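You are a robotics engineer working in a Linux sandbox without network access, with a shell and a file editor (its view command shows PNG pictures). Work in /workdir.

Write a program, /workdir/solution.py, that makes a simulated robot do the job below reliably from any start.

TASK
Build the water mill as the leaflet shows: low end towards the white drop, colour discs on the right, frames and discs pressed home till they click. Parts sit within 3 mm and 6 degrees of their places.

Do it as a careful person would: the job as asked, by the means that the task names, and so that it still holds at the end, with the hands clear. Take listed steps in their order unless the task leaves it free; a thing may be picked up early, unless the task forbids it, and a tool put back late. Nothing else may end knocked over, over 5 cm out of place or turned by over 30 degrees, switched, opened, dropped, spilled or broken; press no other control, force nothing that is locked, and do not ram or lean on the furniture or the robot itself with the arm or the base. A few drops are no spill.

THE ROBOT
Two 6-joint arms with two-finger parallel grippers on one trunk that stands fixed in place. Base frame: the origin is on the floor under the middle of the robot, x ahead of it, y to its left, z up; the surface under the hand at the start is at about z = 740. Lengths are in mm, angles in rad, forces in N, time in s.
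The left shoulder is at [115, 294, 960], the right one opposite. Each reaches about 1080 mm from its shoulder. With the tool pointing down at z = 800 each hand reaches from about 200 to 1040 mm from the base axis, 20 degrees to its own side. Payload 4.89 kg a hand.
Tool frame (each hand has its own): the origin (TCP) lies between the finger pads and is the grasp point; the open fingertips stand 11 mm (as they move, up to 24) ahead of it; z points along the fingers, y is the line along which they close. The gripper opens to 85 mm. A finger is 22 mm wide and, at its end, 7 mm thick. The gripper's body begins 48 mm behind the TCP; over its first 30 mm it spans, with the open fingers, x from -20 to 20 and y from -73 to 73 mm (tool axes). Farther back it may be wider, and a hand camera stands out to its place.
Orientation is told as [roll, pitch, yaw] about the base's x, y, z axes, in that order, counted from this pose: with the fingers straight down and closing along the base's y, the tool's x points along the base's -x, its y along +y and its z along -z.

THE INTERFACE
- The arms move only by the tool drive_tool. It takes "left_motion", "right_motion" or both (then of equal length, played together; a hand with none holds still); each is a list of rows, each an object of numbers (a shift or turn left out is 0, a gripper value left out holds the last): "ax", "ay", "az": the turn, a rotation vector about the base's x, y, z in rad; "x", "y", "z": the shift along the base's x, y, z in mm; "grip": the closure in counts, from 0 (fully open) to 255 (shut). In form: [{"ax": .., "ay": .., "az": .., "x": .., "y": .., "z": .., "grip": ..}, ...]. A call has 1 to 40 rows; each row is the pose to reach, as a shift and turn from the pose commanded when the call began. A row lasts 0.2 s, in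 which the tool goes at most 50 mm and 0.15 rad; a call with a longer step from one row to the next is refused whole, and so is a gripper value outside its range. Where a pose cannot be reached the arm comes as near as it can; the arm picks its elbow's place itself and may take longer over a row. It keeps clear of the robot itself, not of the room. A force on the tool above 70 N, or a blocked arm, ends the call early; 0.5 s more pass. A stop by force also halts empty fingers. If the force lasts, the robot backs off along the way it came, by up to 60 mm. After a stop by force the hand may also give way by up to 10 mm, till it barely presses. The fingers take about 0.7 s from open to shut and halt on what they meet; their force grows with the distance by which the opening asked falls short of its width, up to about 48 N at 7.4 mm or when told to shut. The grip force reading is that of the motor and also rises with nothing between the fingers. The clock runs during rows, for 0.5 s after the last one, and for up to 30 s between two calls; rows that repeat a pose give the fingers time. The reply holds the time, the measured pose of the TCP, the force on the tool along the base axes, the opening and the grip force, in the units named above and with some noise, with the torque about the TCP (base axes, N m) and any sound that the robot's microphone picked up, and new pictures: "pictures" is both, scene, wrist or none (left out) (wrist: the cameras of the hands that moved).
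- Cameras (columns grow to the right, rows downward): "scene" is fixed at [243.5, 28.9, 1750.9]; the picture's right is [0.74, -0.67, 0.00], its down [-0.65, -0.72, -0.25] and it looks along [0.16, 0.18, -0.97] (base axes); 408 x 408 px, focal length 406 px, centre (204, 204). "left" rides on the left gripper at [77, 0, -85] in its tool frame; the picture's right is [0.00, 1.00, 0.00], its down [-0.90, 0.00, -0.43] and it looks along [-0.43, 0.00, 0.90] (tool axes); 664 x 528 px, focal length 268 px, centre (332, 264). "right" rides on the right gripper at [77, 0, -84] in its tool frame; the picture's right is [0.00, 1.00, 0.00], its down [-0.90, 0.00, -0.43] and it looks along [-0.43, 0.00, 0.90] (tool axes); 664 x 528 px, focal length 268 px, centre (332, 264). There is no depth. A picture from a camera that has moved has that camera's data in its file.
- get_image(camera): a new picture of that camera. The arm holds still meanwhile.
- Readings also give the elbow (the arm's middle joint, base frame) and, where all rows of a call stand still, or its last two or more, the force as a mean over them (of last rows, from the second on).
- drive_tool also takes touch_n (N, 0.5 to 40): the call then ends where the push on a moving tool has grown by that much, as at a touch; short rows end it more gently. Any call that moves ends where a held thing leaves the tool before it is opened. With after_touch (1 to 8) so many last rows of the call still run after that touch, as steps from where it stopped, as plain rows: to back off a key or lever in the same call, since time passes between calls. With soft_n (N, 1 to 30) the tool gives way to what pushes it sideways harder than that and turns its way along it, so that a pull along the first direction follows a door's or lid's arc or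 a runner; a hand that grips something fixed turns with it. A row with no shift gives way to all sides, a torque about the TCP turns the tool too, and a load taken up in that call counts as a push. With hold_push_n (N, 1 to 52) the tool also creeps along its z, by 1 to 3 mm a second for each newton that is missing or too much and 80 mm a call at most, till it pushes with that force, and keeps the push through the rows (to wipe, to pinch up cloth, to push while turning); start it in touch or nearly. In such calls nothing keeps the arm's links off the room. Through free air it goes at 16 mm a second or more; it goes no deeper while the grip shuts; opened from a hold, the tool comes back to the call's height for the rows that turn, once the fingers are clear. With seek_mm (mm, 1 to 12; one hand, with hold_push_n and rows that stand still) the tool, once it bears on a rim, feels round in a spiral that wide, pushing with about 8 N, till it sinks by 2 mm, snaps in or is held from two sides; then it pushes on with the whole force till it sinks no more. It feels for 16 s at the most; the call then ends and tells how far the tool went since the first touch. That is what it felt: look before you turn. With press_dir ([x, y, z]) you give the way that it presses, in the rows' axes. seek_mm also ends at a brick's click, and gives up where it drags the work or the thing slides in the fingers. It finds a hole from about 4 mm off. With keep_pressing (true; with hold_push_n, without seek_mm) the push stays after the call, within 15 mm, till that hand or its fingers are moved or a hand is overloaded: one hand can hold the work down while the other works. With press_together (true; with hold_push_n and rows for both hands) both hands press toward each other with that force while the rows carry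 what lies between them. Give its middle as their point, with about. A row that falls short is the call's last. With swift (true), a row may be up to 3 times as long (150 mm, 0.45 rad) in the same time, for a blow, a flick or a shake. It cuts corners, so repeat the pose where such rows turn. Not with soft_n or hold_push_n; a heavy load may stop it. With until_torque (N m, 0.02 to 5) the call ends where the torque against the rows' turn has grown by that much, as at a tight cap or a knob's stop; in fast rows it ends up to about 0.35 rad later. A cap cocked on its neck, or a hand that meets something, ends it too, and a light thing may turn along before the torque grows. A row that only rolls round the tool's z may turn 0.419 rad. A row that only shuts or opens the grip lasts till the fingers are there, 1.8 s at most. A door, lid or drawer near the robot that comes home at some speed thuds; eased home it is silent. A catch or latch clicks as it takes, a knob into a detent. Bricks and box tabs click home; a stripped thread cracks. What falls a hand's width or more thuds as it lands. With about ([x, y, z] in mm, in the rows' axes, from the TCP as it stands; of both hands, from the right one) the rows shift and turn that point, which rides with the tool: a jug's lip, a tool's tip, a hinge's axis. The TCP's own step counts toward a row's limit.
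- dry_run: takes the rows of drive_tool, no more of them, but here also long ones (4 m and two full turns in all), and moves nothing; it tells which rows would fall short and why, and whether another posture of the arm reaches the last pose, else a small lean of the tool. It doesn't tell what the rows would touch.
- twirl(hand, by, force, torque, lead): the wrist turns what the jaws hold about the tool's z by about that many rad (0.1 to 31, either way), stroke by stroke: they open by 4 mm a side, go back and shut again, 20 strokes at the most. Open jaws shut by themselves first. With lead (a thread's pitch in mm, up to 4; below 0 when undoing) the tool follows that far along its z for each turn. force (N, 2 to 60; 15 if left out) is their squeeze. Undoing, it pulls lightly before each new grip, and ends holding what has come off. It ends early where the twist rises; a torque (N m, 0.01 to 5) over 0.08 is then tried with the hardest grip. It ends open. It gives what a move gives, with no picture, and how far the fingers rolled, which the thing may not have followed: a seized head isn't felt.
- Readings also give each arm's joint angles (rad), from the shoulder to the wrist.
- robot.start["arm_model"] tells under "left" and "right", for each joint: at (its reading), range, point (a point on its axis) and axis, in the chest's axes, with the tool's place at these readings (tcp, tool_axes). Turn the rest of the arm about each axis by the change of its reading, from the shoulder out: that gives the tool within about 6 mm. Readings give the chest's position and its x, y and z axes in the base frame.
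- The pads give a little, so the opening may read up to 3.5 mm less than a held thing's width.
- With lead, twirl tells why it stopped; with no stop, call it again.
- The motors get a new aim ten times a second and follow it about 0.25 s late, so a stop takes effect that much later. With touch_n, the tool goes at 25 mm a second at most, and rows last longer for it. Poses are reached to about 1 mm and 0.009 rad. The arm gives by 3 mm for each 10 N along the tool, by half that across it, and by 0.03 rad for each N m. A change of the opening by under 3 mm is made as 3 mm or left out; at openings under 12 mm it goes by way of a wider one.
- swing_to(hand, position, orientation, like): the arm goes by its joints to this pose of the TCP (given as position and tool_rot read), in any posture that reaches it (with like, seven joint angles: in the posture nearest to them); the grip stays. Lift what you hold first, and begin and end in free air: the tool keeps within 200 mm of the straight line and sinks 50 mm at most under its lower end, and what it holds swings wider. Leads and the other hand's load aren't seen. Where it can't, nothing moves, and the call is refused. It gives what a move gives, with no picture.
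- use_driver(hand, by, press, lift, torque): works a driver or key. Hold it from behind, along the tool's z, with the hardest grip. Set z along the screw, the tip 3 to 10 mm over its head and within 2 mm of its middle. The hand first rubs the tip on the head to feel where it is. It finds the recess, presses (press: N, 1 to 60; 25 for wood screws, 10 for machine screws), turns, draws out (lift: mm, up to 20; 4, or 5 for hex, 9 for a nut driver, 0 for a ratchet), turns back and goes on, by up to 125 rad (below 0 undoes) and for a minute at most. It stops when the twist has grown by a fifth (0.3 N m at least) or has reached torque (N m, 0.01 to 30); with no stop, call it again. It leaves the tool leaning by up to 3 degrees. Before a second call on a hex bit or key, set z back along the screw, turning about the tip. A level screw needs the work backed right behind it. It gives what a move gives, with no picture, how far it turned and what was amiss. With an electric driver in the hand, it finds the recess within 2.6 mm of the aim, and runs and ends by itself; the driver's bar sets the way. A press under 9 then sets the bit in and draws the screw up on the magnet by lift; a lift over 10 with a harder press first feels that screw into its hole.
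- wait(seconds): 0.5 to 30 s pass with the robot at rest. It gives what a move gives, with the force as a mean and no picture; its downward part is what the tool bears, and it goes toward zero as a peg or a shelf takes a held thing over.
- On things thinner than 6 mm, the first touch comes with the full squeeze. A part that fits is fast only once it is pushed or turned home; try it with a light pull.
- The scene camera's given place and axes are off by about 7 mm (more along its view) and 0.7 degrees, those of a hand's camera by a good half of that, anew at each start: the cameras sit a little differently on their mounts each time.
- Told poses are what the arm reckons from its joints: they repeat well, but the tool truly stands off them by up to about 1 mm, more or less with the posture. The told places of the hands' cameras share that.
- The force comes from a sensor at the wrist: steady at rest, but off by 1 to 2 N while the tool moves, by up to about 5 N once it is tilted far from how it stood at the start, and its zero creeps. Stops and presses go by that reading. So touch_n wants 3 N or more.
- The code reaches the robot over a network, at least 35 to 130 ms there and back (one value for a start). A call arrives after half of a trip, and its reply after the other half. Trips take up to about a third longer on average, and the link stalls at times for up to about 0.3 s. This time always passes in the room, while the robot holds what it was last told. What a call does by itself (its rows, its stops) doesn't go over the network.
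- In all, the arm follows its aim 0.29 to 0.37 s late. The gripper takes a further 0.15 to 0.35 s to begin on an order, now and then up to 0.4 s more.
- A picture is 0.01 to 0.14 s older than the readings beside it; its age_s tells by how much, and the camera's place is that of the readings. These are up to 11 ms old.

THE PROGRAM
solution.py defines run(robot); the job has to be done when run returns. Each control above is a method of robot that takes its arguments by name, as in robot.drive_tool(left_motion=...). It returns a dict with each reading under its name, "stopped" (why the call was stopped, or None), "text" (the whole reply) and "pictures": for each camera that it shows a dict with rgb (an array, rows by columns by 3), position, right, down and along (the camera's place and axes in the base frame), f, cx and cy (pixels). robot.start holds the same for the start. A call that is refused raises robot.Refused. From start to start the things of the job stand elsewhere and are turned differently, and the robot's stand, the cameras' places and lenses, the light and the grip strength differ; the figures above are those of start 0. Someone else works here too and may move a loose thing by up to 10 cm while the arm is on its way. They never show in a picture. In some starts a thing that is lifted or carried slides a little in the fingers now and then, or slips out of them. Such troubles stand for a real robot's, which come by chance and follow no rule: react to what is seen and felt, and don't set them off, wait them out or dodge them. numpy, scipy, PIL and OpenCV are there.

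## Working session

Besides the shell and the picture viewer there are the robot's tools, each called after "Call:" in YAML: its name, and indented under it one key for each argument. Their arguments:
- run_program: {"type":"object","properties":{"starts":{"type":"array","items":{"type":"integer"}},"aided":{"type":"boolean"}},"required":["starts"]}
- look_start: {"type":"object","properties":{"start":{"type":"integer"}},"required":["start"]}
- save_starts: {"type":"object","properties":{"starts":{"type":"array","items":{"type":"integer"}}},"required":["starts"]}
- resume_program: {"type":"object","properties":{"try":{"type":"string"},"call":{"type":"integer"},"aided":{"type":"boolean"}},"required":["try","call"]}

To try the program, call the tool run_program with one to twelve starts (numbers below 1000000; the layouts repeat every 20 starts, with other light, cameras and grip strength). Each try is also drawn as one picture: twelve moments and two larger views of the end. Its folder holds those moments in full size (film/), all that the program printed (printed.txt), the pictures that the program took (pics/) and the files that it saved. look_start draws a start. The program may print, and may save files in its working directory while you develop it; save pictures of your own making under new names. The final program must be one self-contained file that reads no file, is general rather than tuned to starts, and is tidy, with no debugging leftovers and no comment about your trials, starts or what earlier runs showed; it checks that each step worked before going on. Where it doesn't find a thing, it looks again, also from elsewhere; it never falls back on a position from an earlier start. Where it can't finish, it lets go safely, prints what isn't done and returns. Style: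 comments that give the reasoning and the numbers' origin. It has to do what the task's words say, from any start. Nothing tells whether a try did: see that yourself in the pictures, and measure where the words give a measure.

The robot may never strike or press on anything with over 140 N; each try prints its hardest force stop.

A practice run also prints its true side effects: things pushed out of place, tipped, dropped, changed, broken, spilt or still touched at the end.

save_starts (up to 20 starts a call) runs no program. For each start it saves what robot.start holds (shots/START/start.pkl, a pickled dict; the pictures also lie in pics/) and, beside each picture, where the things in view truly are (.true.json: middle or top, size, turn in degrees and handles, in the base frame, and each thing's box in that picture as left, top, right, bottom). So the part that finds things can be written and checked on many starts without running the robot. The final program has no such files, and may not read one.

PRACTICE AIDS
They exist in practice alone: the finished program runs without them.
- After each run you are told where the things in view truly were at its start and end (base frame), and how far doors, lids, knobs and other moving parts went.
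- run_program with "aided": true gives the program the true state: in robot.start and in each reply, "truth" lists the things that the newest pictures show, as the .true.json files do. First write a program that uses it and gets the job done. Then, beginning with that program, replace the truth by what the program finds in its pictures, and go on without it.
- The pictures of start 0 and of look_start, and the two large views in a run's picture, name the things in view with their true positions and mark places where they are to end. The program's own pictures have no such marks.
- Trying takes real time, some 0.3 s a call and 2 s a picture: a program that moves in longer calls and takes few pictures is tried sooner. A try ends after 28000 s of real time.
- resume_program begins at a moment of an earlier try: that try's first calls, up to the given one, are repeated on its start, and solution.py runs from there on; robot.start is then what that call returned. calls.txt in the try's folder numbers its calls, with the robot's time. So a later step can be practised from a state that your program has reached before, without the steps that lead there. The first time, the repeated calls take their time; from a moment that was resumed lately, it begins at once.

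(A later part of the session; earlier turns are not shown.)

```bash
cd /workdir && cat src/30_vision.py
```

```text
# -------------------------------------------------------------------- vision

def colour_cast(pictures):
    """A camera's cast, from the near-grey pixels (walls and table, a warm grey)."""
    pixels = np.vstack([p["rgb"].reshape(-1, 3) for p in pictures]).astype(np.float32)
    high, low = pixels.max(1), pixels.min(1)
    grey = pixels[(high > 70) & (high < 245) & (low > 0.68 * high)]
    if len(grey) < 500:
        return np.ones(3)
    return np.median(grey / grey.mean(1, keepdims=True), axis=0) / [1.07, 1.01, 0.92]


class View:
    """A picture, the pose T of its camera and a mask for each colour."""

    def __init__(self, picture, cast, mount=np.eye(4)):
        axes = np.array([picture["right"], picture["down"], picture["along"]]).T
        self.told = pose(picture["position"], Rotation.from_matrix(axes).as_matrix())
        self.mount, self.T = mount, self.told @ mount
        self.focal = picture["f"]
        self.centre = np.array([picture["cx"], picture["cy"]]) - 0.5
        self.image = picture["rgb"].astype(np.float32)
        self.size = np.array(self.image.shape[1::-1])
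        self.hiders, self.pads = [], None
        smooth = (cv2.GaussianBlur(self.image, (0, 0), 0.6) / cast).astype(np.float32)
        hue, sat, val = cv2.split(cv2.cvtColor(smooth, cv2.COLOR_RGB2HSV))
        hue, light = (hue + 30) % 360 - 30, np.percentile(val, 75)
        # The limits lie in the gaps between the parts' hues and saturations.
        masks = {"red": (hue < 13) & (sat > 0.42),
                 "orange": (hue > 9) & (hue < 29) & (sat > 0.5 + 0.03 * np.maximum(hue - 22, 0)),
                 "yellow": (hue > 37) & (hue < 62) & (sat > 0.42),
                 "green": (hue > 68) & (hue < 170) & (sat > 0.25),
                 "blue": (hue > 205) & (hue < 255) & (sat > 0.22),
                 "dark": (val < 0.48 * light) & (sat < 0.33),
                 "white": (val > 0.42 * light) & (sat < 0.29)}
        masks["wood"] = (hue > 21) & (hue <= 37) & (sat > 0.31) & (val > 50) & ~masks["orange"]
        masks["pie"] = masks["blue"] | masks["yellow"]
        self.masks = {name: mask.astype(np.float32) for name, mask in masks.items()}

    def project(self, points):
        seen = apply(inv(self.T), points)
        return self.centre + self.focal * seen[..., :2] / np.maximum(seen[..., 2:], 1e-3)

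    def rays(self, pixels):
        flat = (pixels - self.centre) / self.focal
        return np.insert(flat, 2, 1.0, axis=-1) @ self.T[:3, :3].T

    def shows(self, pixels, margin=0):
        return ((pixels > margin) & (pixels < self.size - 1 - margin)).all(-1)

    def read(self, image, points, beyond):
        """An image's values at some points; `beyond` for those out of view."""
        pixels = self.project(points)
        index = np.clip(pixels + 0.5, 0, self.size - 1).astype(int)
        return np.where(self.shows(pixels), image[index[..., 1], index[..., 0]], beyond)

    def share(self, colour, points):
        return self.read(self.masks[colour], points, 0.0).mean()

    def scale_at(self, point):
        """Pixels for each mm at a point."""
        return self.focal / max(apply(inv(self.T), point)[2], 50.0)

    def evidence(self, shape, point):
        """An image that is 1 where a shape near the point may show, else -1.

        The grippers and the other parts may hide it, so they count for little.
        """
        masks, scale = self.masks, self.scale_at(point)

        def around(mask, mm):
            size = 2 * int(mm * scale) + 1
            return cv2.dilate(mask, cv2.getStructuringElement(cv2.MORPH_ELLIPSE, (size, size)))

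        own = masks[shape.colour]
        if shape is DISC:
            # Only the discs have blue and yellow side by side.
            own = around(own, 2 + 1 / scale) * around(masks["blue"], 22) * around(masks["yellow"], 22)
        elif shape is STRAINER:
            # The strainer is nearly as pale as the table, but has small dark holes.
            grey = self.image.mean(2)
            closed = -around(-around(grey, 5), 5)
            spots = ((grey < 0.8 * closed) & (closed > 70)).astype(np.uint8)
            _, labels, stats, _ = cv2.connectedComponentsWithStats(spots)
            small = (stats[:, 2:4].max(1) < 9 * scale + 2) & (stats[:, 4] > 3 * scale ** 2)
            holes = small[labels].astype(np.float32)
            own = np.maximum(own, around(holes, 1.5)) * around(holes, 16)
        hiding = np.max([masks[c] for c in ("dark", "red", "orange", "yellow", "green")], axis=0)
        return np.where(own > 0, 1.0, hiding * 0.8 - 1).astype(np.float32)


def visible_edges(view, thing, others):
    """The edge points of a thing that a view shows.

    Returns the points (in the thing's axes), their outward normals in the
    picture, their colours, which of them are silhouettes, and which of those
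    stand against another colour.
    """
    shape, T = thing.shape, thing.T
    eye = apply(inv(T), view.T[:3, 3])
    sight = unit(eye - shape.points)
    a, b = (shape.n1 * sight).sum(1), (shape.n2 * sight).sum(1)
    silhouette = a * b < 0
    crease = (a > 0.12) & (b > 0.12) & ((shape.n1 * shape.n2).sum(1) < 0.82)
    i = np.flatnonzero((silhouette | crease) & (np.abs((shape.tangents * sight).sum(1)) < 0.97))
    outward, bisector = unit(np.cross(shape.tangents[i], sight[i])), unit(shape.n1[i] + shape.n2[i])
    outward *= np.sign((outward * bisector).sum(1, keepdims=True))
    points = shape.points[i] + shape.rounding[i] * np.where(silhouette[i, None], outward, bisector)
    pixels = view.project(apply(T, points))
    along = unit(view.project(apply(T, points + 0.1 * shape.tangents[i])) - pixels)
    normals = np.c_[-along[:, 1], along[:, 0]]
    normals *= np.sign((normals * (view.project(apply(T, points + 0.1 * outward)) - pixels)).sum(1, keepdims=True))
    depth = apply(inv(view.T) @ T, points)[:, 2]
    seen = view.shows(pixels, 4) & (depth > 20)
    seen &= shape.depth(eye, points - eye, 0.08)[0] > 1 - 1 / norm(points - eye, axis=1)
    points, pixels, normals, depth = points[seen], pixels[seen], normals[seen], depth[seen]
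    colours, silhouette = shape.colours[i][seen], silhouette[i][seen]
    seen, border = np.ones(len(points), bool), silhouette.copy()
    for other, side in itertools.product([thing, *others], (-2.5, 2.5)):
        rays = view.rays(pixels + side * normals) @ other.T[:3, :3]
        behind, tint = other.shape.depth(apply(inv(other.T), view.T[:3, 3]), rays)
        if other is not thing:
            seen &= behind > depth - 1
        if side > 0:
            border &= tint != colours
    return points[seen], normals[seen], colours[seen], silhouette[seen], border[seen]


def find_edges(view, pixels, normals, colours, border, reach):
    """How far along each normal the picture has its edge, and how surely (0 to 1).

    An edge counts only with the thing's colour on its inner side, and one to
    another colour counts more than one of mere shading.
    """
    offsets = np.arange(-reach - 3, reach + 3.1, 0.5)
    line = pixels[:, None] + offsets[None, :, None] * normals[:, None]

    def sample(image, where, how=cv2.INTER_LINEAR):
        return cv2.remap(image, where.astype(np.float32), None, how, borderMode=cv2.BORDER_REPLICATE)

    sideways = np.c_[-normals[:, 1], normals[:, 0]][:, None]
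    profile = sum(sample(view.image, line + k * sideways, cv2.INTER_CUBIC) for k in (-1, 0, 1)) / 3
    own = np.zeros(line.shape[:2])
    for colour in set(colours):
        own[colours == colour] = sample(view.masks[colour], line[colours == colour])
    dark = sample(view.masks["dark"], line) * (colours != "dark")[:, None]
    # Each step is taken over 1.5 px, its two sides are read 2.25 px from its middle.
    steps = norm(profile[:, 6:-3] - profile[:, 3:-6], axis=2) / (profile.mean((1, 2))[:, None] + 25)
    where = offsets[:-9] + 2.25
    inner, outer = np.maximum(own[:, :-9], own[:, 2:-7]), own[:, 9:]
    trust = inner * (1 - np.maximum(dark[:, :-9], dark[:, 9:]))
    merit = np.minimum(steps, 0.5 + 0.2 * steps) * trust * np.exp(-(where / reach) ** 2)
    merit *= 1 + np.where(border[:, None], 1 - outer, 0.5 * (outer - 1))
    rows, last = np.arange(len(pixels)), len(where) - 2
    k = np.clip(merit.argmax(1), 1, last)
    for _ in range(3):
        k = np.clip(k + (steps[rows, k + 1] > steps[rows, k]) - 1 * (steps[rows, k - 1] > steps[rows, k]), 1, last)
    before, peak, after = (steps[rows, k + d] for d in (-1, 0, 1))
    between = np.clip(0.5 * (before - after) / np.minimum(before - 2 * peak + after, -1e-6), -1, 1)
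    sure = np.clip((peak - 0.07) / 0.25, 0, 1) * trust[rows, k] * (peak >= np.maximum(before, after))
    if reach > 4:   # far off, only a change of colour can be told from its neighbours
        sure *= border * (1 - outer[rows, k])
    return where[k] + 0.5 * between, sure


class Body:
    """Things that move as one, by how much they may (sigma, in the anchor's axes).

    After a fit, `support` is the share of their silhouette that the pictures
    bear out, and `count` the number of points that do.
    """

    def __init__(self, things, anchor, sigma):
        self.things, self.anchor, self.sigma = things, anchor.copy(), np.array(sigma, float)
        self.held_at = [inv(anchor) @ thing.T for thing in things]
        self.x, self.support, self.count = np.zeros(6), 0.0, 0

    def move(self, x):
        self.x = x
        for thing, T in zip(self.things, self.held_at):
            thing.T = self.anchor @ step(x) @ T


RESTING = (15, 15, 0.5, 0.003, 0.003, 0.2)   # free to slide on what it stands on
IN_HAND = (6, 1, 6, 0.02, 0.15, 0.02)        # free to slide and turn between the pads
VIEW_SLACK = np.array([0.4, 0.4, 0.4, 0.001, 0.001, 0.001])     # the arm's error, pose to pose
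MOUNT_SLACK = np.array([5, 5, 5, 0.008, 0.008, 0.008])          # the camera on its mount


def resting(things, height):
    """Things that stand level, the first at a known height, and may have slid."""
    level = levelled(things[0].T)
    level[2, 3] = height
    change = level @ inv(things[0].T)
    for thing in things:
        thing.T = change @ thing.T
    return Body(things, level, RESTING)


def fit(views, bodies, others=(), reaches=(6, 4, 3, 2, 2), calibrate=False):
    """Moves the bodies until their edges lie on those of the pictures.

    Gauss-Newton, with the search for edges narrowing to the given reaches in
    pixels. With `calibrate` the camera's mount is fitted too, and returned.
    """
    things = [thing for body in bodies for thing in body.things]
    scene = things + [other for other in others if other not in things]
    slack = [body.sigma for body in bodies] + [VIEW_SLACK] * len(views)
    sigma = np.concatenate(slack + [MOUNT_SLACK if calibrate else np.full(6, 1e-6)])
    x = np.concatenate([body.x for body in bodies] + [np.zeros(6 * len(views) + 6)])
    sightings = [(v, b, thing) for v in range(len(views)) for b, body in enumerate(bodies) for thing in body.things]
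    if calibrate:   # the hand's own pads stand at a known place, close to the camera
        sightings += [(v, None, view.pads) for v, view in enumerate(views)]
    edges = {}
    for round_, reach in enumerate(reaches):
        normal, gradient = np.diag(sigma ** -2.0), -x / sigma ** 2
        tally = np.zeros((len(bodies), 2))
        for v, b, thing in sightings:
            view = views[v]
            if round_ % 2 == 0:
                hiders = [] if b is None else [t for t in scene if t is not thing] + view.hiders
                edges[v, thing] = visible_edges(view, thing, hiders)
            points, normals, colours, silhouette, border = edges[v, thing]
            if len(points) < 5:
                continue
            world = apply(thing.T, points)
            seen = apply(inv(view.T), world)
            wide = reach * (2 if b is None and reach > 4 else 1)
            miss, sure = find_edges(view, view.project(world), normals, colours, border, wide)
            slope = view.focal / seen[:, 2:] * np.c_[normals, -(normals * seen[:, :2]).sum(1) / seen[:, 2]]
            jacobian = np.zeros((len(points), len(x)))
            jacobian[:, 6 * (len(bodies) + v):][:, :6] = jacobian[:, -6:] = -np.c_[slope, np.cross(seen, slope)]
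            if b is not None:
                body = bodies[b]
                slope = slope @ view.T[:3, :3].T @ body.anchor[:3, :3]
                lever = apply(inv(body.anchor), world) - body.x[:3]
                jacobian[:, 6 * b:6 * b + 6] = np.c_[slope, np.cross(lever, slope)]
                tally[b] += ((sure > 0.2) & (np.abs(miss) < 1.2))[silhouette].sum(), silhouette.sum()
            weight = sure / (1 + (miss / (0.3 * wide)) ** 2)
            normal += jacobian.T @ (jacobian * weight[:, None])
            gradient += jacobian.T @ (weight * miss)
        x = x + np.linalg.solve(normal, gradient)
        parts = x.reshape(-1, 6)
        for body, part, (good, total) in zip(bodies, parts, tally):
            body.move(part)
            body.support, body.count = good / max(total, 1), int(good)
        for view, part in zip(views, parts[len(bodies):]):
            view.T = view.told @ view.mount @ step(parts[-1]) @ step(part)
    return views[0].mount @ step(parts[-1])


def best_poses(view, shape, poses, count, apart, least=0.0):
    """Those of many poses in which most of the shape falls on its colour."""
    middle = poses[:, :3, 3].mean(0)
    image = cv2.GaussianBlur(view.evidence(shape, middle), (0, 0), max(0.1 * apart * view.scale_at(middle), 0.7))

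    def placed(points):
        return points @ poses[:, :3, :3].transpose(0, 2, 1) + poses[:, None, :3, 3]

    def rate(points):
        # Among poses that lie within the colour, the one that fills most of it wins.
        pixels = view.project(points)
        u, v = (pixels - pixels.mean(1, keepdims=True)).transpose(2, 0, 1)
        area = np.sqrt(np.abs((u * u).mean(1) * (v * v).mean(1) - (u * v).mean(1) ** 2))
        within = view.read(image, points, -0.2).mean(1)
        return np.where(within > least, within * np.sqrt(area), -1)

    # Every fifth point is enough to sort out the hopeless poses, which are nearly all.
    poses = poses[np.argsort(-rate(placed(shape.inside[::5])))[:3000]]
    points = placed(shape.inside)
    scores = rate(points)
    chosen = []
    while len(chosen) < count and scores.max() > 0:
        k = scores.argmax()
        chosen.append(poses[k])
        scores[norm(points - points[k], axis=2).mean(1) < apart] = -1
    return chosen


def coverage(view, thing):
    """How well a thing falls on its colour, from -1 to 1, over its points in view."""
    values = view.read(view.evidence(thing.shape, thing.place), apply(thing.T, thing.shape.inside), np.nan)
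    return -1.0 if np.isnan(values).all() else np.nanmean(values)


def poses_around(T, radius, headings, spacing):
    """A grid of poses, shifted along the table and turned about the vertical."""
    line = np.arange(-int(radius / spacing), radius / spacing + 0.01) * spacing
    offsets = np.array([(x, y, 0) for x in line for y in line if np.hypot(x, y) <= radius + 0.1])
    poses = np.repeat([pose(T[:3, 3], spun("z", h)[:3, :3] @ T[:3, :3]) for h in headings], len(offsets), axis=0)
    poses[:, :3, 3] += np.tile(offsets, (len(headings), 1))
    return poses


def search(view, shape, poses, others=(), count=4, apart=14.0, sigma=RESTING):
    """The things of a shape that a view shows at or near some poses, best first."""
    found = []
    for T in best_poses(view, shape, poses, count, apart):
        thing = Thing(shape, T)
        body = Body([thing], shift(*thing.place) @ spun("z", heading(T)), sigma)
        fit([view], [body], others, (10, 8, 6, 4, 3, 2))
        view.T = view.told @ view.mount
        if body.count >= 15:
            found.append((body.support, thing))
    return sorted(found, key=lambda pair: -pair[0])
```

```bash
cd /workdir && cat src/40_arms.py
```

```text
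# ---------------------------------------------------------------------- arms

DOWN = pose(axes=np.diag([-1.0, 1.0, -1.0]))    # the tool at roll = pitch = yaw = 0
# The hand camera in the tool's axes, from the robot's description.
CAMERA = pose((77, 0, -85), np.array([[0, 1, 0], [-0.9018, 0, -0.4321], [-0.4321, 0, 0.9018]]).T)
FULL_OPENING = 85.0
ROLL_RANGE = 2.98       # of the last joint, which stops at 3.05


def tip_ahead(opening):
    """How far the fingertips stand ahead of the TCP: they swing on 55.5 mm links."""
    return -31 + np.sqrt(55.5 ** 2 - (opening / 2 - 6.5) ** 2)


def leaning(lean, towards, spin=0.0):
    """A tool that points down, leaning by some degrees towards a heading.

    With no spin its camera is on the lower side and it closes level.
    """
    return spun("z", towards) @ spun("y", -lean) @ spun("z", spin) @ DOWN


def posture(side, T):
    """Joint angles and balls (x, y, z, radius) of an arm for a tool pose, or None.

    The link lengths are those of robot.start["arm_model"]; the elbow is up.
    `side` is -1 for the left arm and 1 for the right.
    """
    base, z = np.array([60, -420 * side, 960.0]), T[:3, 2]
    wrist = T[:3, 3] - 241.8 * z
    x, y = (wrist - base)[:2]
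    if np.hypot(x, y) < 200:
        return None
    yaw = np.arctan2(y, x) - side * np.arcsin(134 / np.hypot(x, y))
    ahead = np.array([np.cos(yaw), np.sin(yaw), 0])
    left = np.array([-ahead[1], ahead[0], 0])
    inward, link = side * left, unit(np.cross(z, left))
    bend = wrist - 100 * link
    forearm_end = bend - 127 * inward
    x, y = (forearm_end - base) @ ahead, forearm_end[2] - base[2]
    cosine = (x * x + y * y - 425 ** 2 - 392 ** 2) / (2 * 425 * 392)
    # Stay off the stretched and the folded elbow, and off the straight wrist.
    if not -0.8 < cosine < 0.93 or abs(z @ left) > 0.93:
        return None
    q3 = np.arccos(cosine)
    q2 = np.arctan2(x, y) - np.arctan2(392 * np.sin(q3), 425 + 392 * cosine)
    q4 = np.pi / 2 + q2 + q3 - np.arctan2(link @ ahead, link[2])
    angles = np.array([side * yaw, q2, q3, (q4 + 1.3) % (2 * np.pi) - 1.3, np.arccos(z @ inward),
                       side * np.arctan2(link @ T[:3, 1], -link @ T[:3, 0])])
    elbow = base + 425 * (np.sin(q2) * ahead + np.cos(q2) * UP)
    links = [(base + 138 * inward, elbow + 138 * inward, 57, 7),
             (elbow + 27 * inward, elbow + 147 * inward, 60, 3),
             (elbow + 7 * inward, forearm_end, 43, 9),
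             (forearm_end - 20 * inward, bend, 44, 4),
             (bend, wrist + 10 * link, 44, 3),
             (wrist - 20 * z, wrist + 150 * z, 42, 5)]
    balls = [np.insert(np.linspace(a, b, count), 3, radius, axis=1) for a, b, radius, count in links]
    return angles, np.vstack(balls)


def gripper_balls(opening):
    """Balls that cover the gripper and its camera, in the tool's axes."""
    half, tip = opening / 2, tip_ahead(opening)
    balls = [(0, 0, -70, 30), (77, 0, -85, 20), (50, 0, -100, 18)]
    for s in (-1, 1):
        balls += [(x, s * (half + 3.5), tip - back, 4) for x in (-7.5, 7.5) for back in (4, 14)]
        balls += [(x, s * (half + 7), tip - 27, 8) for x in (-5, 5)]
        balls += [(0, s * (half + 13), tip - 43, 15), (0, s * (half / 2 + 33), -42, 17),
                  (0, s * (half / 6 + 47), -62, 20)]
    return np.array(balls)


class Hand:
    """What is known of one hand: measured pose T, commanded pose `aim`, its load."""

    def __init__(self, name, reply):
        self.name, self.side = name, -1 if name == "left" else 1
        self.cast, self.mount = colour_cast([reply["pictures"][name]]), np.eye(4)
        self.load, self.hold, self.width = None, None, None
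        self.read(reply)
        self.aim, self.samples = self.T, 1

    def read(self, reply):
        axes = Rotation.from_euler("xyz", reply[self.name + "_tool_rot"]).as_matrix()
        self.T = pose(reply[self.name + "_position"], axes) @ DOWN
        self.force = np.array(reply[self.name + "_ft_force"])
        self.opening = reply[self.name + "_opening"]
        if self.load:
            self.load.T = self.T @ self.hold

    def track(self, sent):
        """Keeps `aim` up to date; `sent` is None if the robot changed it by itself.

        Rows count from the commanded pose, which is not told. The measured pose
        scatters round it by up to 1 mm, so free readings are averaged in.
        """
        if sent is None:
            self.aim, self.samples = self.T, 1
            return
        self.aim = sent
        distance, angle = gap(self.T, sent)
        if distance < 2 and angle < 0.015 and norm(self.force) < 6:
            self.samples = min(self.samples + 1, 8)
            self.aim = blend(sent, self.T, 1 / self.samples)

    def carry(self, thing):
        """Notes how a thing sits in the fingers; None when it has been let go."""
        self.load, self.hold = thing, thing and inv(self.T) @ thing.T

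    def fingers(self):
        tip, half = tip_ahead(self.opening), self.opening / 2
        pads = [(box(-12, 12, s * (half - 1), s * (half + 12), tip - 60, tip + 1), "dark", None) for s in (-1, 1)]
        return Thing(Shape("fingers", pads), self.T)

    def pads(self):
        """The dark inner faces of the fingers; only their far and end edges show sharply."""
        tip, pieces = tip_ahead(self.opening), []
        outline = [(-11, tip - 32), (-11, tip - 2.5), (-8.5, tip), (8, tip), (8, tip - 32)]
        for y in (-self.opening / 2, self.opening / 2):
            pieces += [(prism(outline, 1, y, y + 0.1 * np.sign(y)), "dark", 0),
                       (box(7, 9, y - 0.5, y + 0.5, tip - 33, tip + 1), "dark", None),
                       (box(-12, 9, y - 0.5, y + 0.5, tip - 33, tip - 31), "dark", None)]
        return Thing(Shape("pads", pieces, "dark", spacing=1.0), self.T)

    def balls(self, T, opening=None, hold=None):
        """The balls of arm, gripper and load at a pose; None if it is out of reach."""
        arm = posture(self.side, T)
        if arm is None or abs(arm[0][5]) > ROLL_RANGE:
            return None
        balls = gripper_balls(self.opening if opening is None else opening)
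        if hold or self.load:
            shape, held_at = hold or (self.load.shape, self.hold)
            points = apply(held_at, shape.points[::len(shape.points) // 70])
            balls = np.vstack([balls, np.insert(points, 3, 1, axis=1)])
        return np.vstack([arm[1], np.c_[apply(T, balls[:, :3]), balls[:, 3]]])


def blend(A, B, share):
    """The pose a share of the way from A to B."""
    axes = turn(share * turn_of(B[:3, :3] @ A[:3, :3].T)) @ A[:3, :3]
    return pose(A[:3, 3] + share * (B[:3, 3] - A[:3, 3]), axes)


def line(A, B, pace=40.0, swing=0.13):
    """Rows straight from A to B, of at most `pace` mm and `swing` rad each."""
    distance, angle = gap(A, B)
    count = max(1, int(np.ceil(max(distance / pace, angle / swing))))
    return [blend(A, B, (k + 1) / count) for k in range(count)]


def sweep(A, B, extra_turns, pace):
    """Rows from A to B that tip the tool's z the short way and roll it either way."""
    across = np.cross(A[:3, 2], B[:3, 2])
    tilt = unit(across) * np.arctan2(norm(across), A[:3, 2] @ B[:3, 2])
    roll = turn_of((turn(tilt) @ A[:3, :3]).T @ B[:3, :3])[2]
    roll -= extra_turns * 2 * np.pi * np.sign(roll)
    count = max(1, int(np.ceil(max(gap(A, B)[0] / pace, np.hypot(norm(tilt), roll) / 0.14))))
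    return [pose(A[:3, 3] + t * (B[:3, 3] - A[:3, 3]), turn(t * tilt) @ A[:3, :3] @ turn([0, 0, t * roll]))
            for t in np.arange(1, count + 1) / count]


class Obstacles:
    """Convex blocks and balls, to measure an arm's distance from."""

    def __init__(self, blocks, balls):
        self.planes, self.balls = np.vstack(blocks), balls
        self.starts = np.cumsum([0] + [len(block) for block in blocks[:-1]])

    def distance(self, balls):
        heights = balls[:, :3] @ self.planes[:, :3].T + self.planes[:, 3]
        least = (np.maximum.reduceat(heights, self.starts, axis=1) - balls[:, 3:]).min()
        between = norm(balls[:, None, :3] - self.balls[:, :3], axis=2) - balls[:, 3:] - self.balls[:, 3]
        return min(least, between.min())


class Rig:
    """Moves the hands, keeping them clear of the room, the things and each other."""

    MARGIN = 12.0   # kept free on the way; the arms cut corners by a few mm

    def __init__(self, robot):
        self.robot = robot
        self.left, self.right = Hand("left", robot.start), Hand("right", robot.start)
        self.things, self.room = [], []

    def other(self, hand):
        return self.right if hand is self.left else self.left

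    def obstacles(self, hand, ignore=()):
        blocks = list(self.room)
        for thing in self.things:
            if thing is not hand.load and thing not in ignore:
                blocks += [planes @ inv(thing.T) for planes in thing.shape.blocks]
        other = self.other(hand)
        balls = other.balls(other.T)
        return Obstacles(blocks, np.array([[*other.T[:3, 3], 250.0]]) if balls is None else balls)

    def clearance(self, hand, poses, obstacles, opening=None, hold=None, enough=-np.inf):
        """The least distance over some poses; -inf if the arm cannot follow them."""
        least = np.inf
        for T in poses:
            balls = hand.balls(T, opening, hold)
            least = -np.inf if balls is None else min(least, obstacles.distance(balls))
            if least < enough:
                break
        return least

    def rows(self, hand, poses, grip=None):
        rows = []
        for T in poses:
            values = np.r_[T[:3, 3] - hand.aim[:3, 3], turn_of(T[:3, :3] @ hand.aim[:3, :3].T)]
            rows.append(dict(zip(("x", "y", "z", "ax", "ay", "az"), map(float, values))))
            if grip is not None:
                rows[-1]["grip"] = int(round(255 * (1 - np.clip(grip / FULL_OPENING, 0, 1))))
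        return rows

    def drive(self, paths, grip=None, **options):
        """Plays poses for one or both hands ({hand: poses}); `grip` is an opening."""
        motions = {hand.name + "_motion": self.rows(hand, poses, grip) for hand, poses in paths.items()}
        try:
            reply = self.robot.drive_tool(**motions, **options)
        except self.robot.Refused as refusal:
            raise Trouble(f"a move was refused: {refusal}")
        for hand in (self.left, self.right):
            hand.read(reply)
        for hand, poses in paths.items():
            own = reply["stopped"] or "hold_push_n" in options or gap(hand.T, poses[-1])[0] > 20
            hand.track(None if own else poses[-1])
        for hand in paths:
            if hand.load and grip is None and hand.opening < hand.width - 5:
                name = hand.load.shape.name
                hand.carry(None)
                raise Trouble(f"the {name} has left the fingers")
        return reply

    def follow(self, hand, poses, grip=None):
        """Plays a path through free air, and makes sure that the hand arrived."""
        for first in range(0, len(poses), 20):
            part = poses[first:first + 20]
            reply = self.drive({hand: part}, grip)
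            if reply["stopped"] or gap(hand.T, part[-1])[0] > 6:
                hand.track(None)
                raise Trouble(f"the {hand.name} hand fell short: {reply['stopped'] or 'out of reach'}")

    def slide(self, hand, goal, pace=20.0):
        """Goes straight to a pose close by."""
        self.follow(hand, line(hand.aim, goal, pace) + [goal])

    def feel(self, hand, goal, force, pace=5.0):
        """Goes straight towards a pose until it touches with a force; tells if it did."""
        poses = line(hand.aim, goal, max(pace, gap(hand.aim, goal)[0] / 38))
        return bool(self.drive({hand: poses}, touch_n=force)["stopped"])

    def grip(self, hand, opening):
        self.drive({hand: [hand.aim] * 2}, opening)

    def reachable(self, hand, poses):
        """Asks the robot, which also knows where it would meet itself."""
        some = poses[::-1][::len(poses) // 30 + 1][::-1]
        try:
            text = self.robot.dry_run(**{hand.name + "_motion": self.rows(hand, some)})["text"]
        except self.robot.Refused:
            return False
        return "short" not in text

    def routes(self, hand, goal, opening=None):
        """Clear paths to a pose, the lower and shorter ones first."""
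        start, obstacles = hand.aim, self.obstacles(hand)
        opening = max(hand.opening, opening or 0)
        ends = [self.clearance(hand, [T], obstacles, opening) for T in (start, goal)]
        if ends[1] < 0:
            return
        pace = 35.0 if hand.load else 48.0
        middle = (start[:3, 3] + goal[:3, 3]) / 2
        # Without a straight way, go by a place further in front of the robot.
        for via, rise in itertools.product((None, middle - [90, 0, 0], np.array([480, -120 * hand.side, 0])),
                                           (None, 0, 25, 50, 80, 120, 170, 230)):
            if rise is None and via is not None:
                continue
            top = max(start[2, 3], goal[2, 3]) + (rise or 0)
            A, B = (T if rise is None else shift(z=top - T[2, 3]) @ T for T in (start, goal))
            up = line(start, A, pace) + [A] if A[2, 3] > start[2, 3] + 1 else []
            down = [B] + line(B, goal, pace) if B[2, 3] > goal[2, 3] + 1 else []
            for extra_turns in (0, 1):
                across = sweep(A, B, extra_turns, pace)
                if via is not None:
                    across = detour(A, across, np.r_[via[:2], top], pace)
                legs = [(up, min(ends[0], self.MARGIN)), (across, min(*ends, self.MARGIN)),
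                        (down, min(ends[1], self.MARGIN))]
                if all(self.clearance(hand, leg, obstacles, opening, enough=least - 1) >= least - 1
                       for leg, least in legs):
                    yield up + across + down + [goal]

    def travel(self, hand, goal, opening=None):
        """Goes to a pose by a clear path; tells whether there was one."""
        for path in itertools.islice(self.routes(hand, goal, opening), 4):
            if self.reachable(hand, path):
                self.follow(hand, path, opening)
                return True
        return False

    def look(self, hand):
        picture = self.robot.get_image(camera=hand.name)["pictures"][hand.name]
        view = View(picture, hand.cast, hand.mount)
        view.hiders, view.pads = [self.left.fingers(), self.right.fingers()], hand.pads()
        return view

    def look_at(self, hand, point, sights):
        """A view of a point from the first sight (heading, elevation, distance) in reach."""
        obstacles = self.obstacles(hand)
        for (towards, elevation, distance), roll in itertools.product(sights, (0, 35, -35)):
            # The point goes 12 degrees off the picture's middle, away from the fingers.
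            sight = spun("z", towards) @ spun("y", 90 + elevation) @ spun("z", roll + 90)
            camera = shift(*point) @ sight @ shift(z=-distance) @ spun("x", -12)
            T = camera @ inv(CAMERA)
            if self.clearance(hand, [T], obstacles) > self.MARGIN and self.travel(hand, T):
                return self.look(hand)
        return None


def detour(start, poses, via, pace):
    """The turns of a path, played along two straight legs through a place."""
    corners = np.array([start[:3, 3], via, poses[-1][:3, 3]])
    lengths = np.r_[0, np.cumsum(norm(np.diff(corners, axis=0), axis=1))]
    poses, count = [start] + poses, max(len(poses), int(np.ceil(lengths[-1] / pace)))
    path = []
    for t in np.arange(1, count + 1) / count:
        k = min(int(t * (len(poses) - 1)), len(poses) - 2)
        axes = blend(poses[k], poses[k + 1], t * (len(poses) - 1) - k)[:3, :3]
        path.append(pose([np.interp(t * lengths[-1], lengths, c) for c in corners.T], axes))
    return path
```

```bash
cd /workdir && cat src/50_bench.py src/60_job.py
```

```text
# ----------------------------------------------------------------- the bench

def block(x0=-3000, x1=3000, y0=-3000, y1=3000, z0=0, z1=3000):
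    return faces(box(x0, x1, y0, y1, z0, z1))


class Bench(Rig):
    """Finds the things on the table and keeps track of them."""

    def __init__(self, robot):
        super().__init__(robot)
        self.basin, self.mill = None, []
        self.trays = {}
        # The left wall is not nearer than the arm reaches out at the start.
        balls = self.left.balls(self.left.T)
        self.wall = (balls[:, 1] + balls[:, 3]).max() if balls is not None else 0.0

    def is_loose(self, thing):
        return thing not in (*self.mill, self.left.load, self.right.load)

    def loose(self, shape):
        return [t for t in self.things if t.shape is shape and self.is_loose(t)]

    def furnish(self):
        """Sets the room's blocks from the places of the basin and the trays.

        The table stands along a wall on the left, with a kitchen counter and
        its oven on the right and the leaflet leaning on the wall behind. Each
        block is drawn at the nearest that these come to the trays. Until a tray
        is found, a high block covers where it and its parts may be.
        """
        x, y = self.basin.place[:2]
        self.room = [block(z1=TABLE)]
        if 1 in self.trays:
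            left = self.trays[1].place
        else:
            left = (x - 60, y + 250)
            self.room.append(block(x0=x - 230, y0=y + 150, z1=TABLE + 190))
        if -1 in self.trays:
            right = self.trays[-1].place
        else:
            right = (x - 75, y - 250)
            self.room.append(block(x0=x - 230, y1=y - 120, z1=TABLE + 90))
        self.room += [block(y0=max(self.wall + 5, left[1] + 145)),
                      block(x0=right[0] - 200, y1=right[1] - 160, z1=912),
                      block(x0=right[0] - 50, y1=right[1] - 245, z1=1200)]
        for rear, middle in ((x + 145, y), (left[0] + 180, left[1]), (right[0] + 180, right[1])):
            slope = [(rear, TABLE), (rear + 190, 1005), (rear + 190, 3000), (3000, 3000), (3000, TABLE)]
            self.room.append(faces(prism(slope, 1, middle - 140, middle + 140)))

    def park(self, hand):
        """Takes a hand out of the other's way, to beside the trunk."""
        for x, y, z in ((290, 380, 1120), (330, 300, 1150), (350, 220, 1200), (400, 150, 1250)):
            T = shift(x, -y * hand.side, z) @ DOWN
            if gap(hand.T, T)[0] < 10 or self.travel(hand, T):
                return
        raise Trouble(f"the {hand.name} hand has no way back")

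    # ---- the first look round

    def spot_basin(self, views):
        """Roughly where the basin is: the largest patch of its blue on the table."""
        poses = poses_around(shift(600, 200, TABLE), 420, range(0, 180, 15), 20)
        for view in views:
            for T in best_poses(view, BASIN, poses, 1, 30, least=0.35):
                return Thing(BASIN, T)
        return None

    def place_basin(self, view):
        """Fits the basin in a view from above, its -x end at the white drop."""
        poses = poses_around(levelled(self.basin.T), 130, range(0, 180, 5), 10)
        found = search(view, BASIN, poses, count=1, sigma=(15, 15, 5, 0.01, 0.01, 0.2))
        if not found:
            return False
        ways = [found[0][1].T @ spun("z", half_turn) for half_turn in (0, 180)]
        drop = np.insert(circle(4, 8, (DROP_X, 0)), 2, BASIN_FLOOR, axis=1)
        white = [view.share("white", apply(T, drop)) for T in ways]
        self.basin.T = ways[int(np.argmax(white))]
        self.basin.T[2, 3] = TABLE
        return max(white) > min(white) + 0.4

    def survey(self):
        """Finds the basin, the trays and the parts, and the left camera's true mount."""
        pictures = self.robot.start["pictures"]
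        self.basin = self.spot_basin([View(pictures[name], colour_cast([pictures[name]]))
                                      for name in ("scene", "right", "left")])
        if not self.basin:
            raise Trouble("the basin is not to be seen")
        self.things, self.mill = [self.basin], [self.basin]
        self.furnish()
        self.park(self.right)
        hand, views = self.left, []
        for towards in (0, 45, 90):
            view = self.look_at(hand, self.basin.place, [(towards, 68, 340), (towards, 55, 340)])
            if view and self.place_basin(view):
                views.append(view)
                break
        else:
            raise Trouble("the basin's white drop is not to be seen")
        self.basin.T = levelled(self.basin.T)
        self.furnish()
        # The trays flank the basin. Seen from four sides, it also shows how the camera sits.
        middle = self.basin.place + [0, 0, 20]
        for aside, sights in ((-170, [(-35, 60, 430), (-15, 55, 430), (0, 50, 430)]),
                              (0, [(45, 50, 250), (30, 55, 270), (60, 60, 270)]),
                              (170, [(90, 55, 420), (75, 55, 420), (60, 55, 420)])):
            views.append(self.look_at(hand, middle + [0, aside, 0], sights))
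        over_wheels, over_frames = views[1], views[3]
        views = [view for view in views if view]
        body = Body([self.basin], self.basin.T, (15, 15, 0.4, 0.002, 0.002, 0.1))
        hand.mount = fit(views, [body], reaches=(14, 10, 8, 6, 6, 4, 3, 2, 2), calibrate=True)
        if body.support < 0.4 or not (over_wheels and over_frames):
            raise Trouble("the basin does not show clearly")
        for view in views:
            view.mount, view.T = hand.mount, view.told @ hand.mount
        self.take_stock(over_frames, 1)
        self.take_stock(over_wheels, -1)

    def take_stock(self, view, side):
        """Finds afresh the left (1) or right (-1) tray and the parts left of its set."""
        shapes = LAID_ON[side]
        self.things = [t for t in self.things if t is not self.trays.get(side)
                       and not (t.shape in shapes and self.is_loose(t))]
        guess = shift(*self.basin.place[:2], TABLE) @ shift(y=265 * side)
        found = search(view, TRAY, poses_around(guess, 120, range(-12, 13, 3), 8), self.things, count=3)
        if not found:
            raise Trouble("a tray is not to be seen")
        tray = self.trays[side] = found[0][1]
        self.things.append(tray)
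        self.furnish()
        missing = list(shapes)
        for thing in self.things:
            names = [shape.name for shape in missing]
            if thing.shape.name in names:
                del missing[names.index(thing.shape.name)]
        new = []
        if missing.count(RACKED_FRAME) == 2:    # one hides the other, so they are sought as one
            pair = self.find(view, FRAME_PAIR, tray.place, 210)
            if pair:
                new = [Thing(RACKED_FRAME, pair.T @ shift(y=y)) for y in RACK_Y]
                self.things += new
                missing = missing[2:]
        for shape in missing:
            thing = self.find(view, shape, tray.place, 280)
            if thing:
                new.append(thing)
                self.things.append(thing)
        if new:     # now that it is known what hides what, all fit better
            fit([view], [resting([t], LAID_OUT[t.shape][0]) for t in new], self.things, (6, 4, 3, 2))

    def find(self, view, shape, near, radius, instead_of=None):
        """A thing of a shape, standing as it was laid out, that is not yet known."""
        height, headings = LAID_OUT[shape]
        known = [t for t in self.things if t is not instead_of]
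        poses = poses_around(shift(near[0], near[1], height), radius, headings, 8 if radius > 60 else 5)
        for twin in (t for t in known if t.shape is shape):
            poses = poses[norm(poses[:, :3, 3] - twin.place, axis=1) > 35]
        found = search(view, shape, poses, known, count=5)
        if found and shape is WHEEL:    # only the white axle tells its two ends apart
            ways = np.array([found[0][1].T @ spun("z", half_turn) for half_turn in (0, 180)])
            found = search(view, shape, ways, known, count=2)
        return found[0][1] if found and found[0][0] > 0.45 else None

    # ---- looking again

    def confirm(self, view, thing):
        """Fits a thing where it was last seen; tells whether it is still there."""
        before = thing.T
        body = resting([thing], LAID_OUT[thing.shape][0])
        fit([view], [body], self.things, (8, 6, 4, 3, 2, 2))
        if body.support > 0.45 and body.count > 20 and coverage(view, thing) > 0.5:
            return True
        thing.T = before
        return False

    def refind(self, view, thing):
        """Finds a loose thing again, also if someone has moved it."""
        if self.confirm(view, thing):
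            return True
        found = self.find(view, thing.shape, thing.place, 140, instead_of=thing)
        if found:
            thing.T = found.T
        return bool(found)

    def measure(self, hand):
        """Fits the held part and the mill in one picture."""
        view, load = self.look(hand), hand.load
        others = [t for t in self.things if t is not load]
        held, mill = Body([load], hand.T, IN_HAND), resting(self.mill, TABLE)
        fit([view], [held, mill], others, (8, 6, 4, 3, 2, 2))
        hand.carry(load)
        return held, mill


# The height of each part's origin where it is laid out (in the rack, on the
# chocks, in the socket or on the tray), and the headings that look different.
LAID_OUT = {RACKED_FRAME: (TABLE + 9, range(0, 360, 6)), FRAME_PAIR: (TABLE + 9, range(0, 360, 6)),
            WHEEL: (TABLE + 47, range(0, 360, 12)),
            DISC: (TRAY_FLOOR, [0]), BRIDGE: (TRAY_FLOOR, range(0, 360, 12)),
            HOPPER: (TABLE + 8, range(0, 180, 12)), STRAINER: (TRAY_FLOOR, range(0, 180, 12))}
LAID_ON = {1: (RACKED_FRAME, RACKED_FRAME, BRIDGE, DISC, DISC), -1: (HOPPER, WHEEL, WHEEL, STRAINER)}


# ------------------------------------------------------------------- the job

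class Grip:
    """The tool's pose T in a thing's axes, the opening to come with, and the width held."""

    def __init__(self, tip, axes, opening, width):
        self.T = shift(*tip) @ axes @ shift(z=-tip_ahead(width))
        self.opening, self.width = opening, width


def frame_grips():
    """By the horn in front of the upper notch, one finger in the notch.

    That is above the frame's centre of mass and leaves its foot in the camera's
    view. The tool leans to keep the wrist off the wall behind the rack. Only a
    finger's last 7 mm are thin enough for the notch, and only close to the horn.
    """
    return [Grip(apply(shift(-1.7, -6, 158) @ leaning(lean, 90), (-3, 0, 7)), leaning(lean, 90), 29.5, 26.4)
            for lean in (25, 30, 35, 42)]


def wheel_grips():
    """By the side plates, the fingertips 4 mm short of the hub."""
    return [Grip(apply(axes, (0, 0, -12)), axes, 62, 2 * WHEEL_HALF)
            for lean in (0, 15, -15, 30, -30, 42, -42) for spin in (0, 180)
            for axes in [leaning(lean, 0, spin)]]


def level_grips(x, floor, towards, opening, width, leans=(0, 12, -12, 24, -24)):
    """Grips across an upright block, the fingers' lowest corners just above `floor`."""
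    return [Grip((x, 0, floor + 11 * abs(np.sin(np.radians(lean)))), leaning(lean, towards, spin), opening, width)
            for lean in leans for spin in (0, 180)]


class Job(Bench):

    def in_mill(self, x, y, z):
        return self.basin.T @ shift(x, y, z)

    def fits(self, hand, T, opening, ignore=()):
        """Whether a hand is clear at a pose and on its way down to it."""
        obstacles = self.obstacles(hand, ignore)
        return self.clearance(hand, [T, shift(z=45) @ T], obstacles, opening) > 0.5

    def take(self, hand, thing, grips, rise=45):
        """Grasps a thing with the first grip that is clear, looking again just before."""
        for _ in range(5):
            for grip in grips:
                at = thing.T @ grip.T
                if self.fits(hand, at, grip.opening, [thing]) and self.travel(hand, shift(z=rise) @ at, grip.opening):
                    break
            else:
                raise Trouble(f"the {thing.shape.name} is out of reach")
            if not self.refind(self.look(hand), thing):
                raise Trouble(f"the {thing.shape.name} is not to be seen")
            at, planned = thing.T @ grip.T, at
            if gap(at, planned)[0] > 8 or gap(at, planned)[1] > 0.1:
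                continue
            self.slide(hand, shift(z=rise - 10) @ at)
            if not self.feel(hand, at, 8):
                self.grip(hand, 0)
                if abs(hand.opening - grip.width) < 3:
                    hand.width = hand.opening
                    hand.carry(thing)
                    self.slide(hand, shift(z=25) @ hand.aim, 8)
                    return grip
                self.grip(hand, grip.opening)
            self.slide(hand, shift(z=rise) @ at)
        raise Trouble(f"the {thing.shape.name} could not be grasped")

    def offset(self, hand, goal):
        """Where the load is, in the axes of its goal (a pose in the mill)."""
        return apply(inv(self.basin.T @ goal), hand.load.place)

    def lower(self, hand, goal, entry, seated=2.5):
        """Lowers the load to its goal in the mill; `entry` is how high above it they may meet."""
        def tool(x, y, z):
            return self.in_mill(x, y, z) @ goal @ inv(hand.hold)

        if not self.travel(hand, tool(0, 0, entry + 20)):
            raise Trouble(f"there is no way to the {hand.load.shape.name}'s place")
        self.measure(hand)
        for x, y in ((0, 0), (0, 0), (0, 1), (0, -1), (1, 0), (-1, 0)):
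            self.slide(hand, tool(x, y, entry + 5))
            self.measure(hand)
            self.slide(hand, tool(x, y, entry + 2))
            self.feel(hand, tool(x, y, -3), 5, 1.2)
            height = (hand.load.place - (self.basin.T @ goal)[:3, 3])[2]
            print("   height", height, self.offset(hand, goal))
            if height < seated:
                return
        raise Trouble(f"the {hand.load.shape.name} does not go into its place")

    def release(self, hand, opening, way=UP * 45):
        thing = hand.load
        hand.carry(None)
        self.grip(hand, opening)
        self.slide(hand, shift(*way) @ hand.aim, 12)
        return thing

    def check(self, hand, thing, goal):
        view = self.look(hand)
        thing.T = self.basin.T @ goal
        part = Body([thing], thing.T, (4, 4, 4, 0.05, 0.05, 0.05))
        fit([view], [part, resting(self.mill, TABLE)], self.things)
        print("   check", show(inv(self.basin.T @ goal) @ thing.T))
        thing.T = self.basin.T @ goal
        self.mill.append(thing)

    def press_down(self, hand):
        for force in (22, 36, 50):
            reply = self.drive({hand: [hand.aim] * 8}, hold_push_n=force, press_dir=[0, 0, -1])
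            if "heard" in reply:
                return True
        return False

    def set_frame(self, y):
        hand = self.left
        frame = min(self.loose(RACKED_FRAME), key=lambda t: t.place[1])
        goal = shift(SLOT_X, y, SLOT_FLOOR)
        self.take(hand, frame, [g for g in frame_grips() if self.fits(hand, self.basin.T @ goal @ g.T, g.opening)])
        frame.shape = FRAME
        self.lower(hand, goal, SLOT_TOP - SLOT_FLOOR, 4)
        self.press_down(hand)
        self.release(hand, 29.5)
        self.check(hand, frame, goal)

    def set_wheel(self, notch):
        hand = self.left
        x, floor, top = notch
        wheel = min(self.loose(WHEEL), key=lambda t: t.place[0])
        goal = shift(SLOT_X + x, 0, SLOT_FLOOR + floor + AXLE_RADIUS)

        def goals(grip):
            return [goal @ spun("y", lean) for lean in sorted(range(-45, 46, 15), key=lambda a: -abs((spun("y", a) @ grip.T)[2, 2]))
                    if self.fits(hand, self.basin.T @ goal @ spun("y", lean) @ grip.T, 54)]

        grip = self.take(hand, wheel, [g for g in wheel_grips() if goals(g)])
        goal = goals(grip)[0]
        self.lower(hand, goal, top - floor + 3)
        self.release(hand, 54)
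        self.check(hand, wheel, goal)
```

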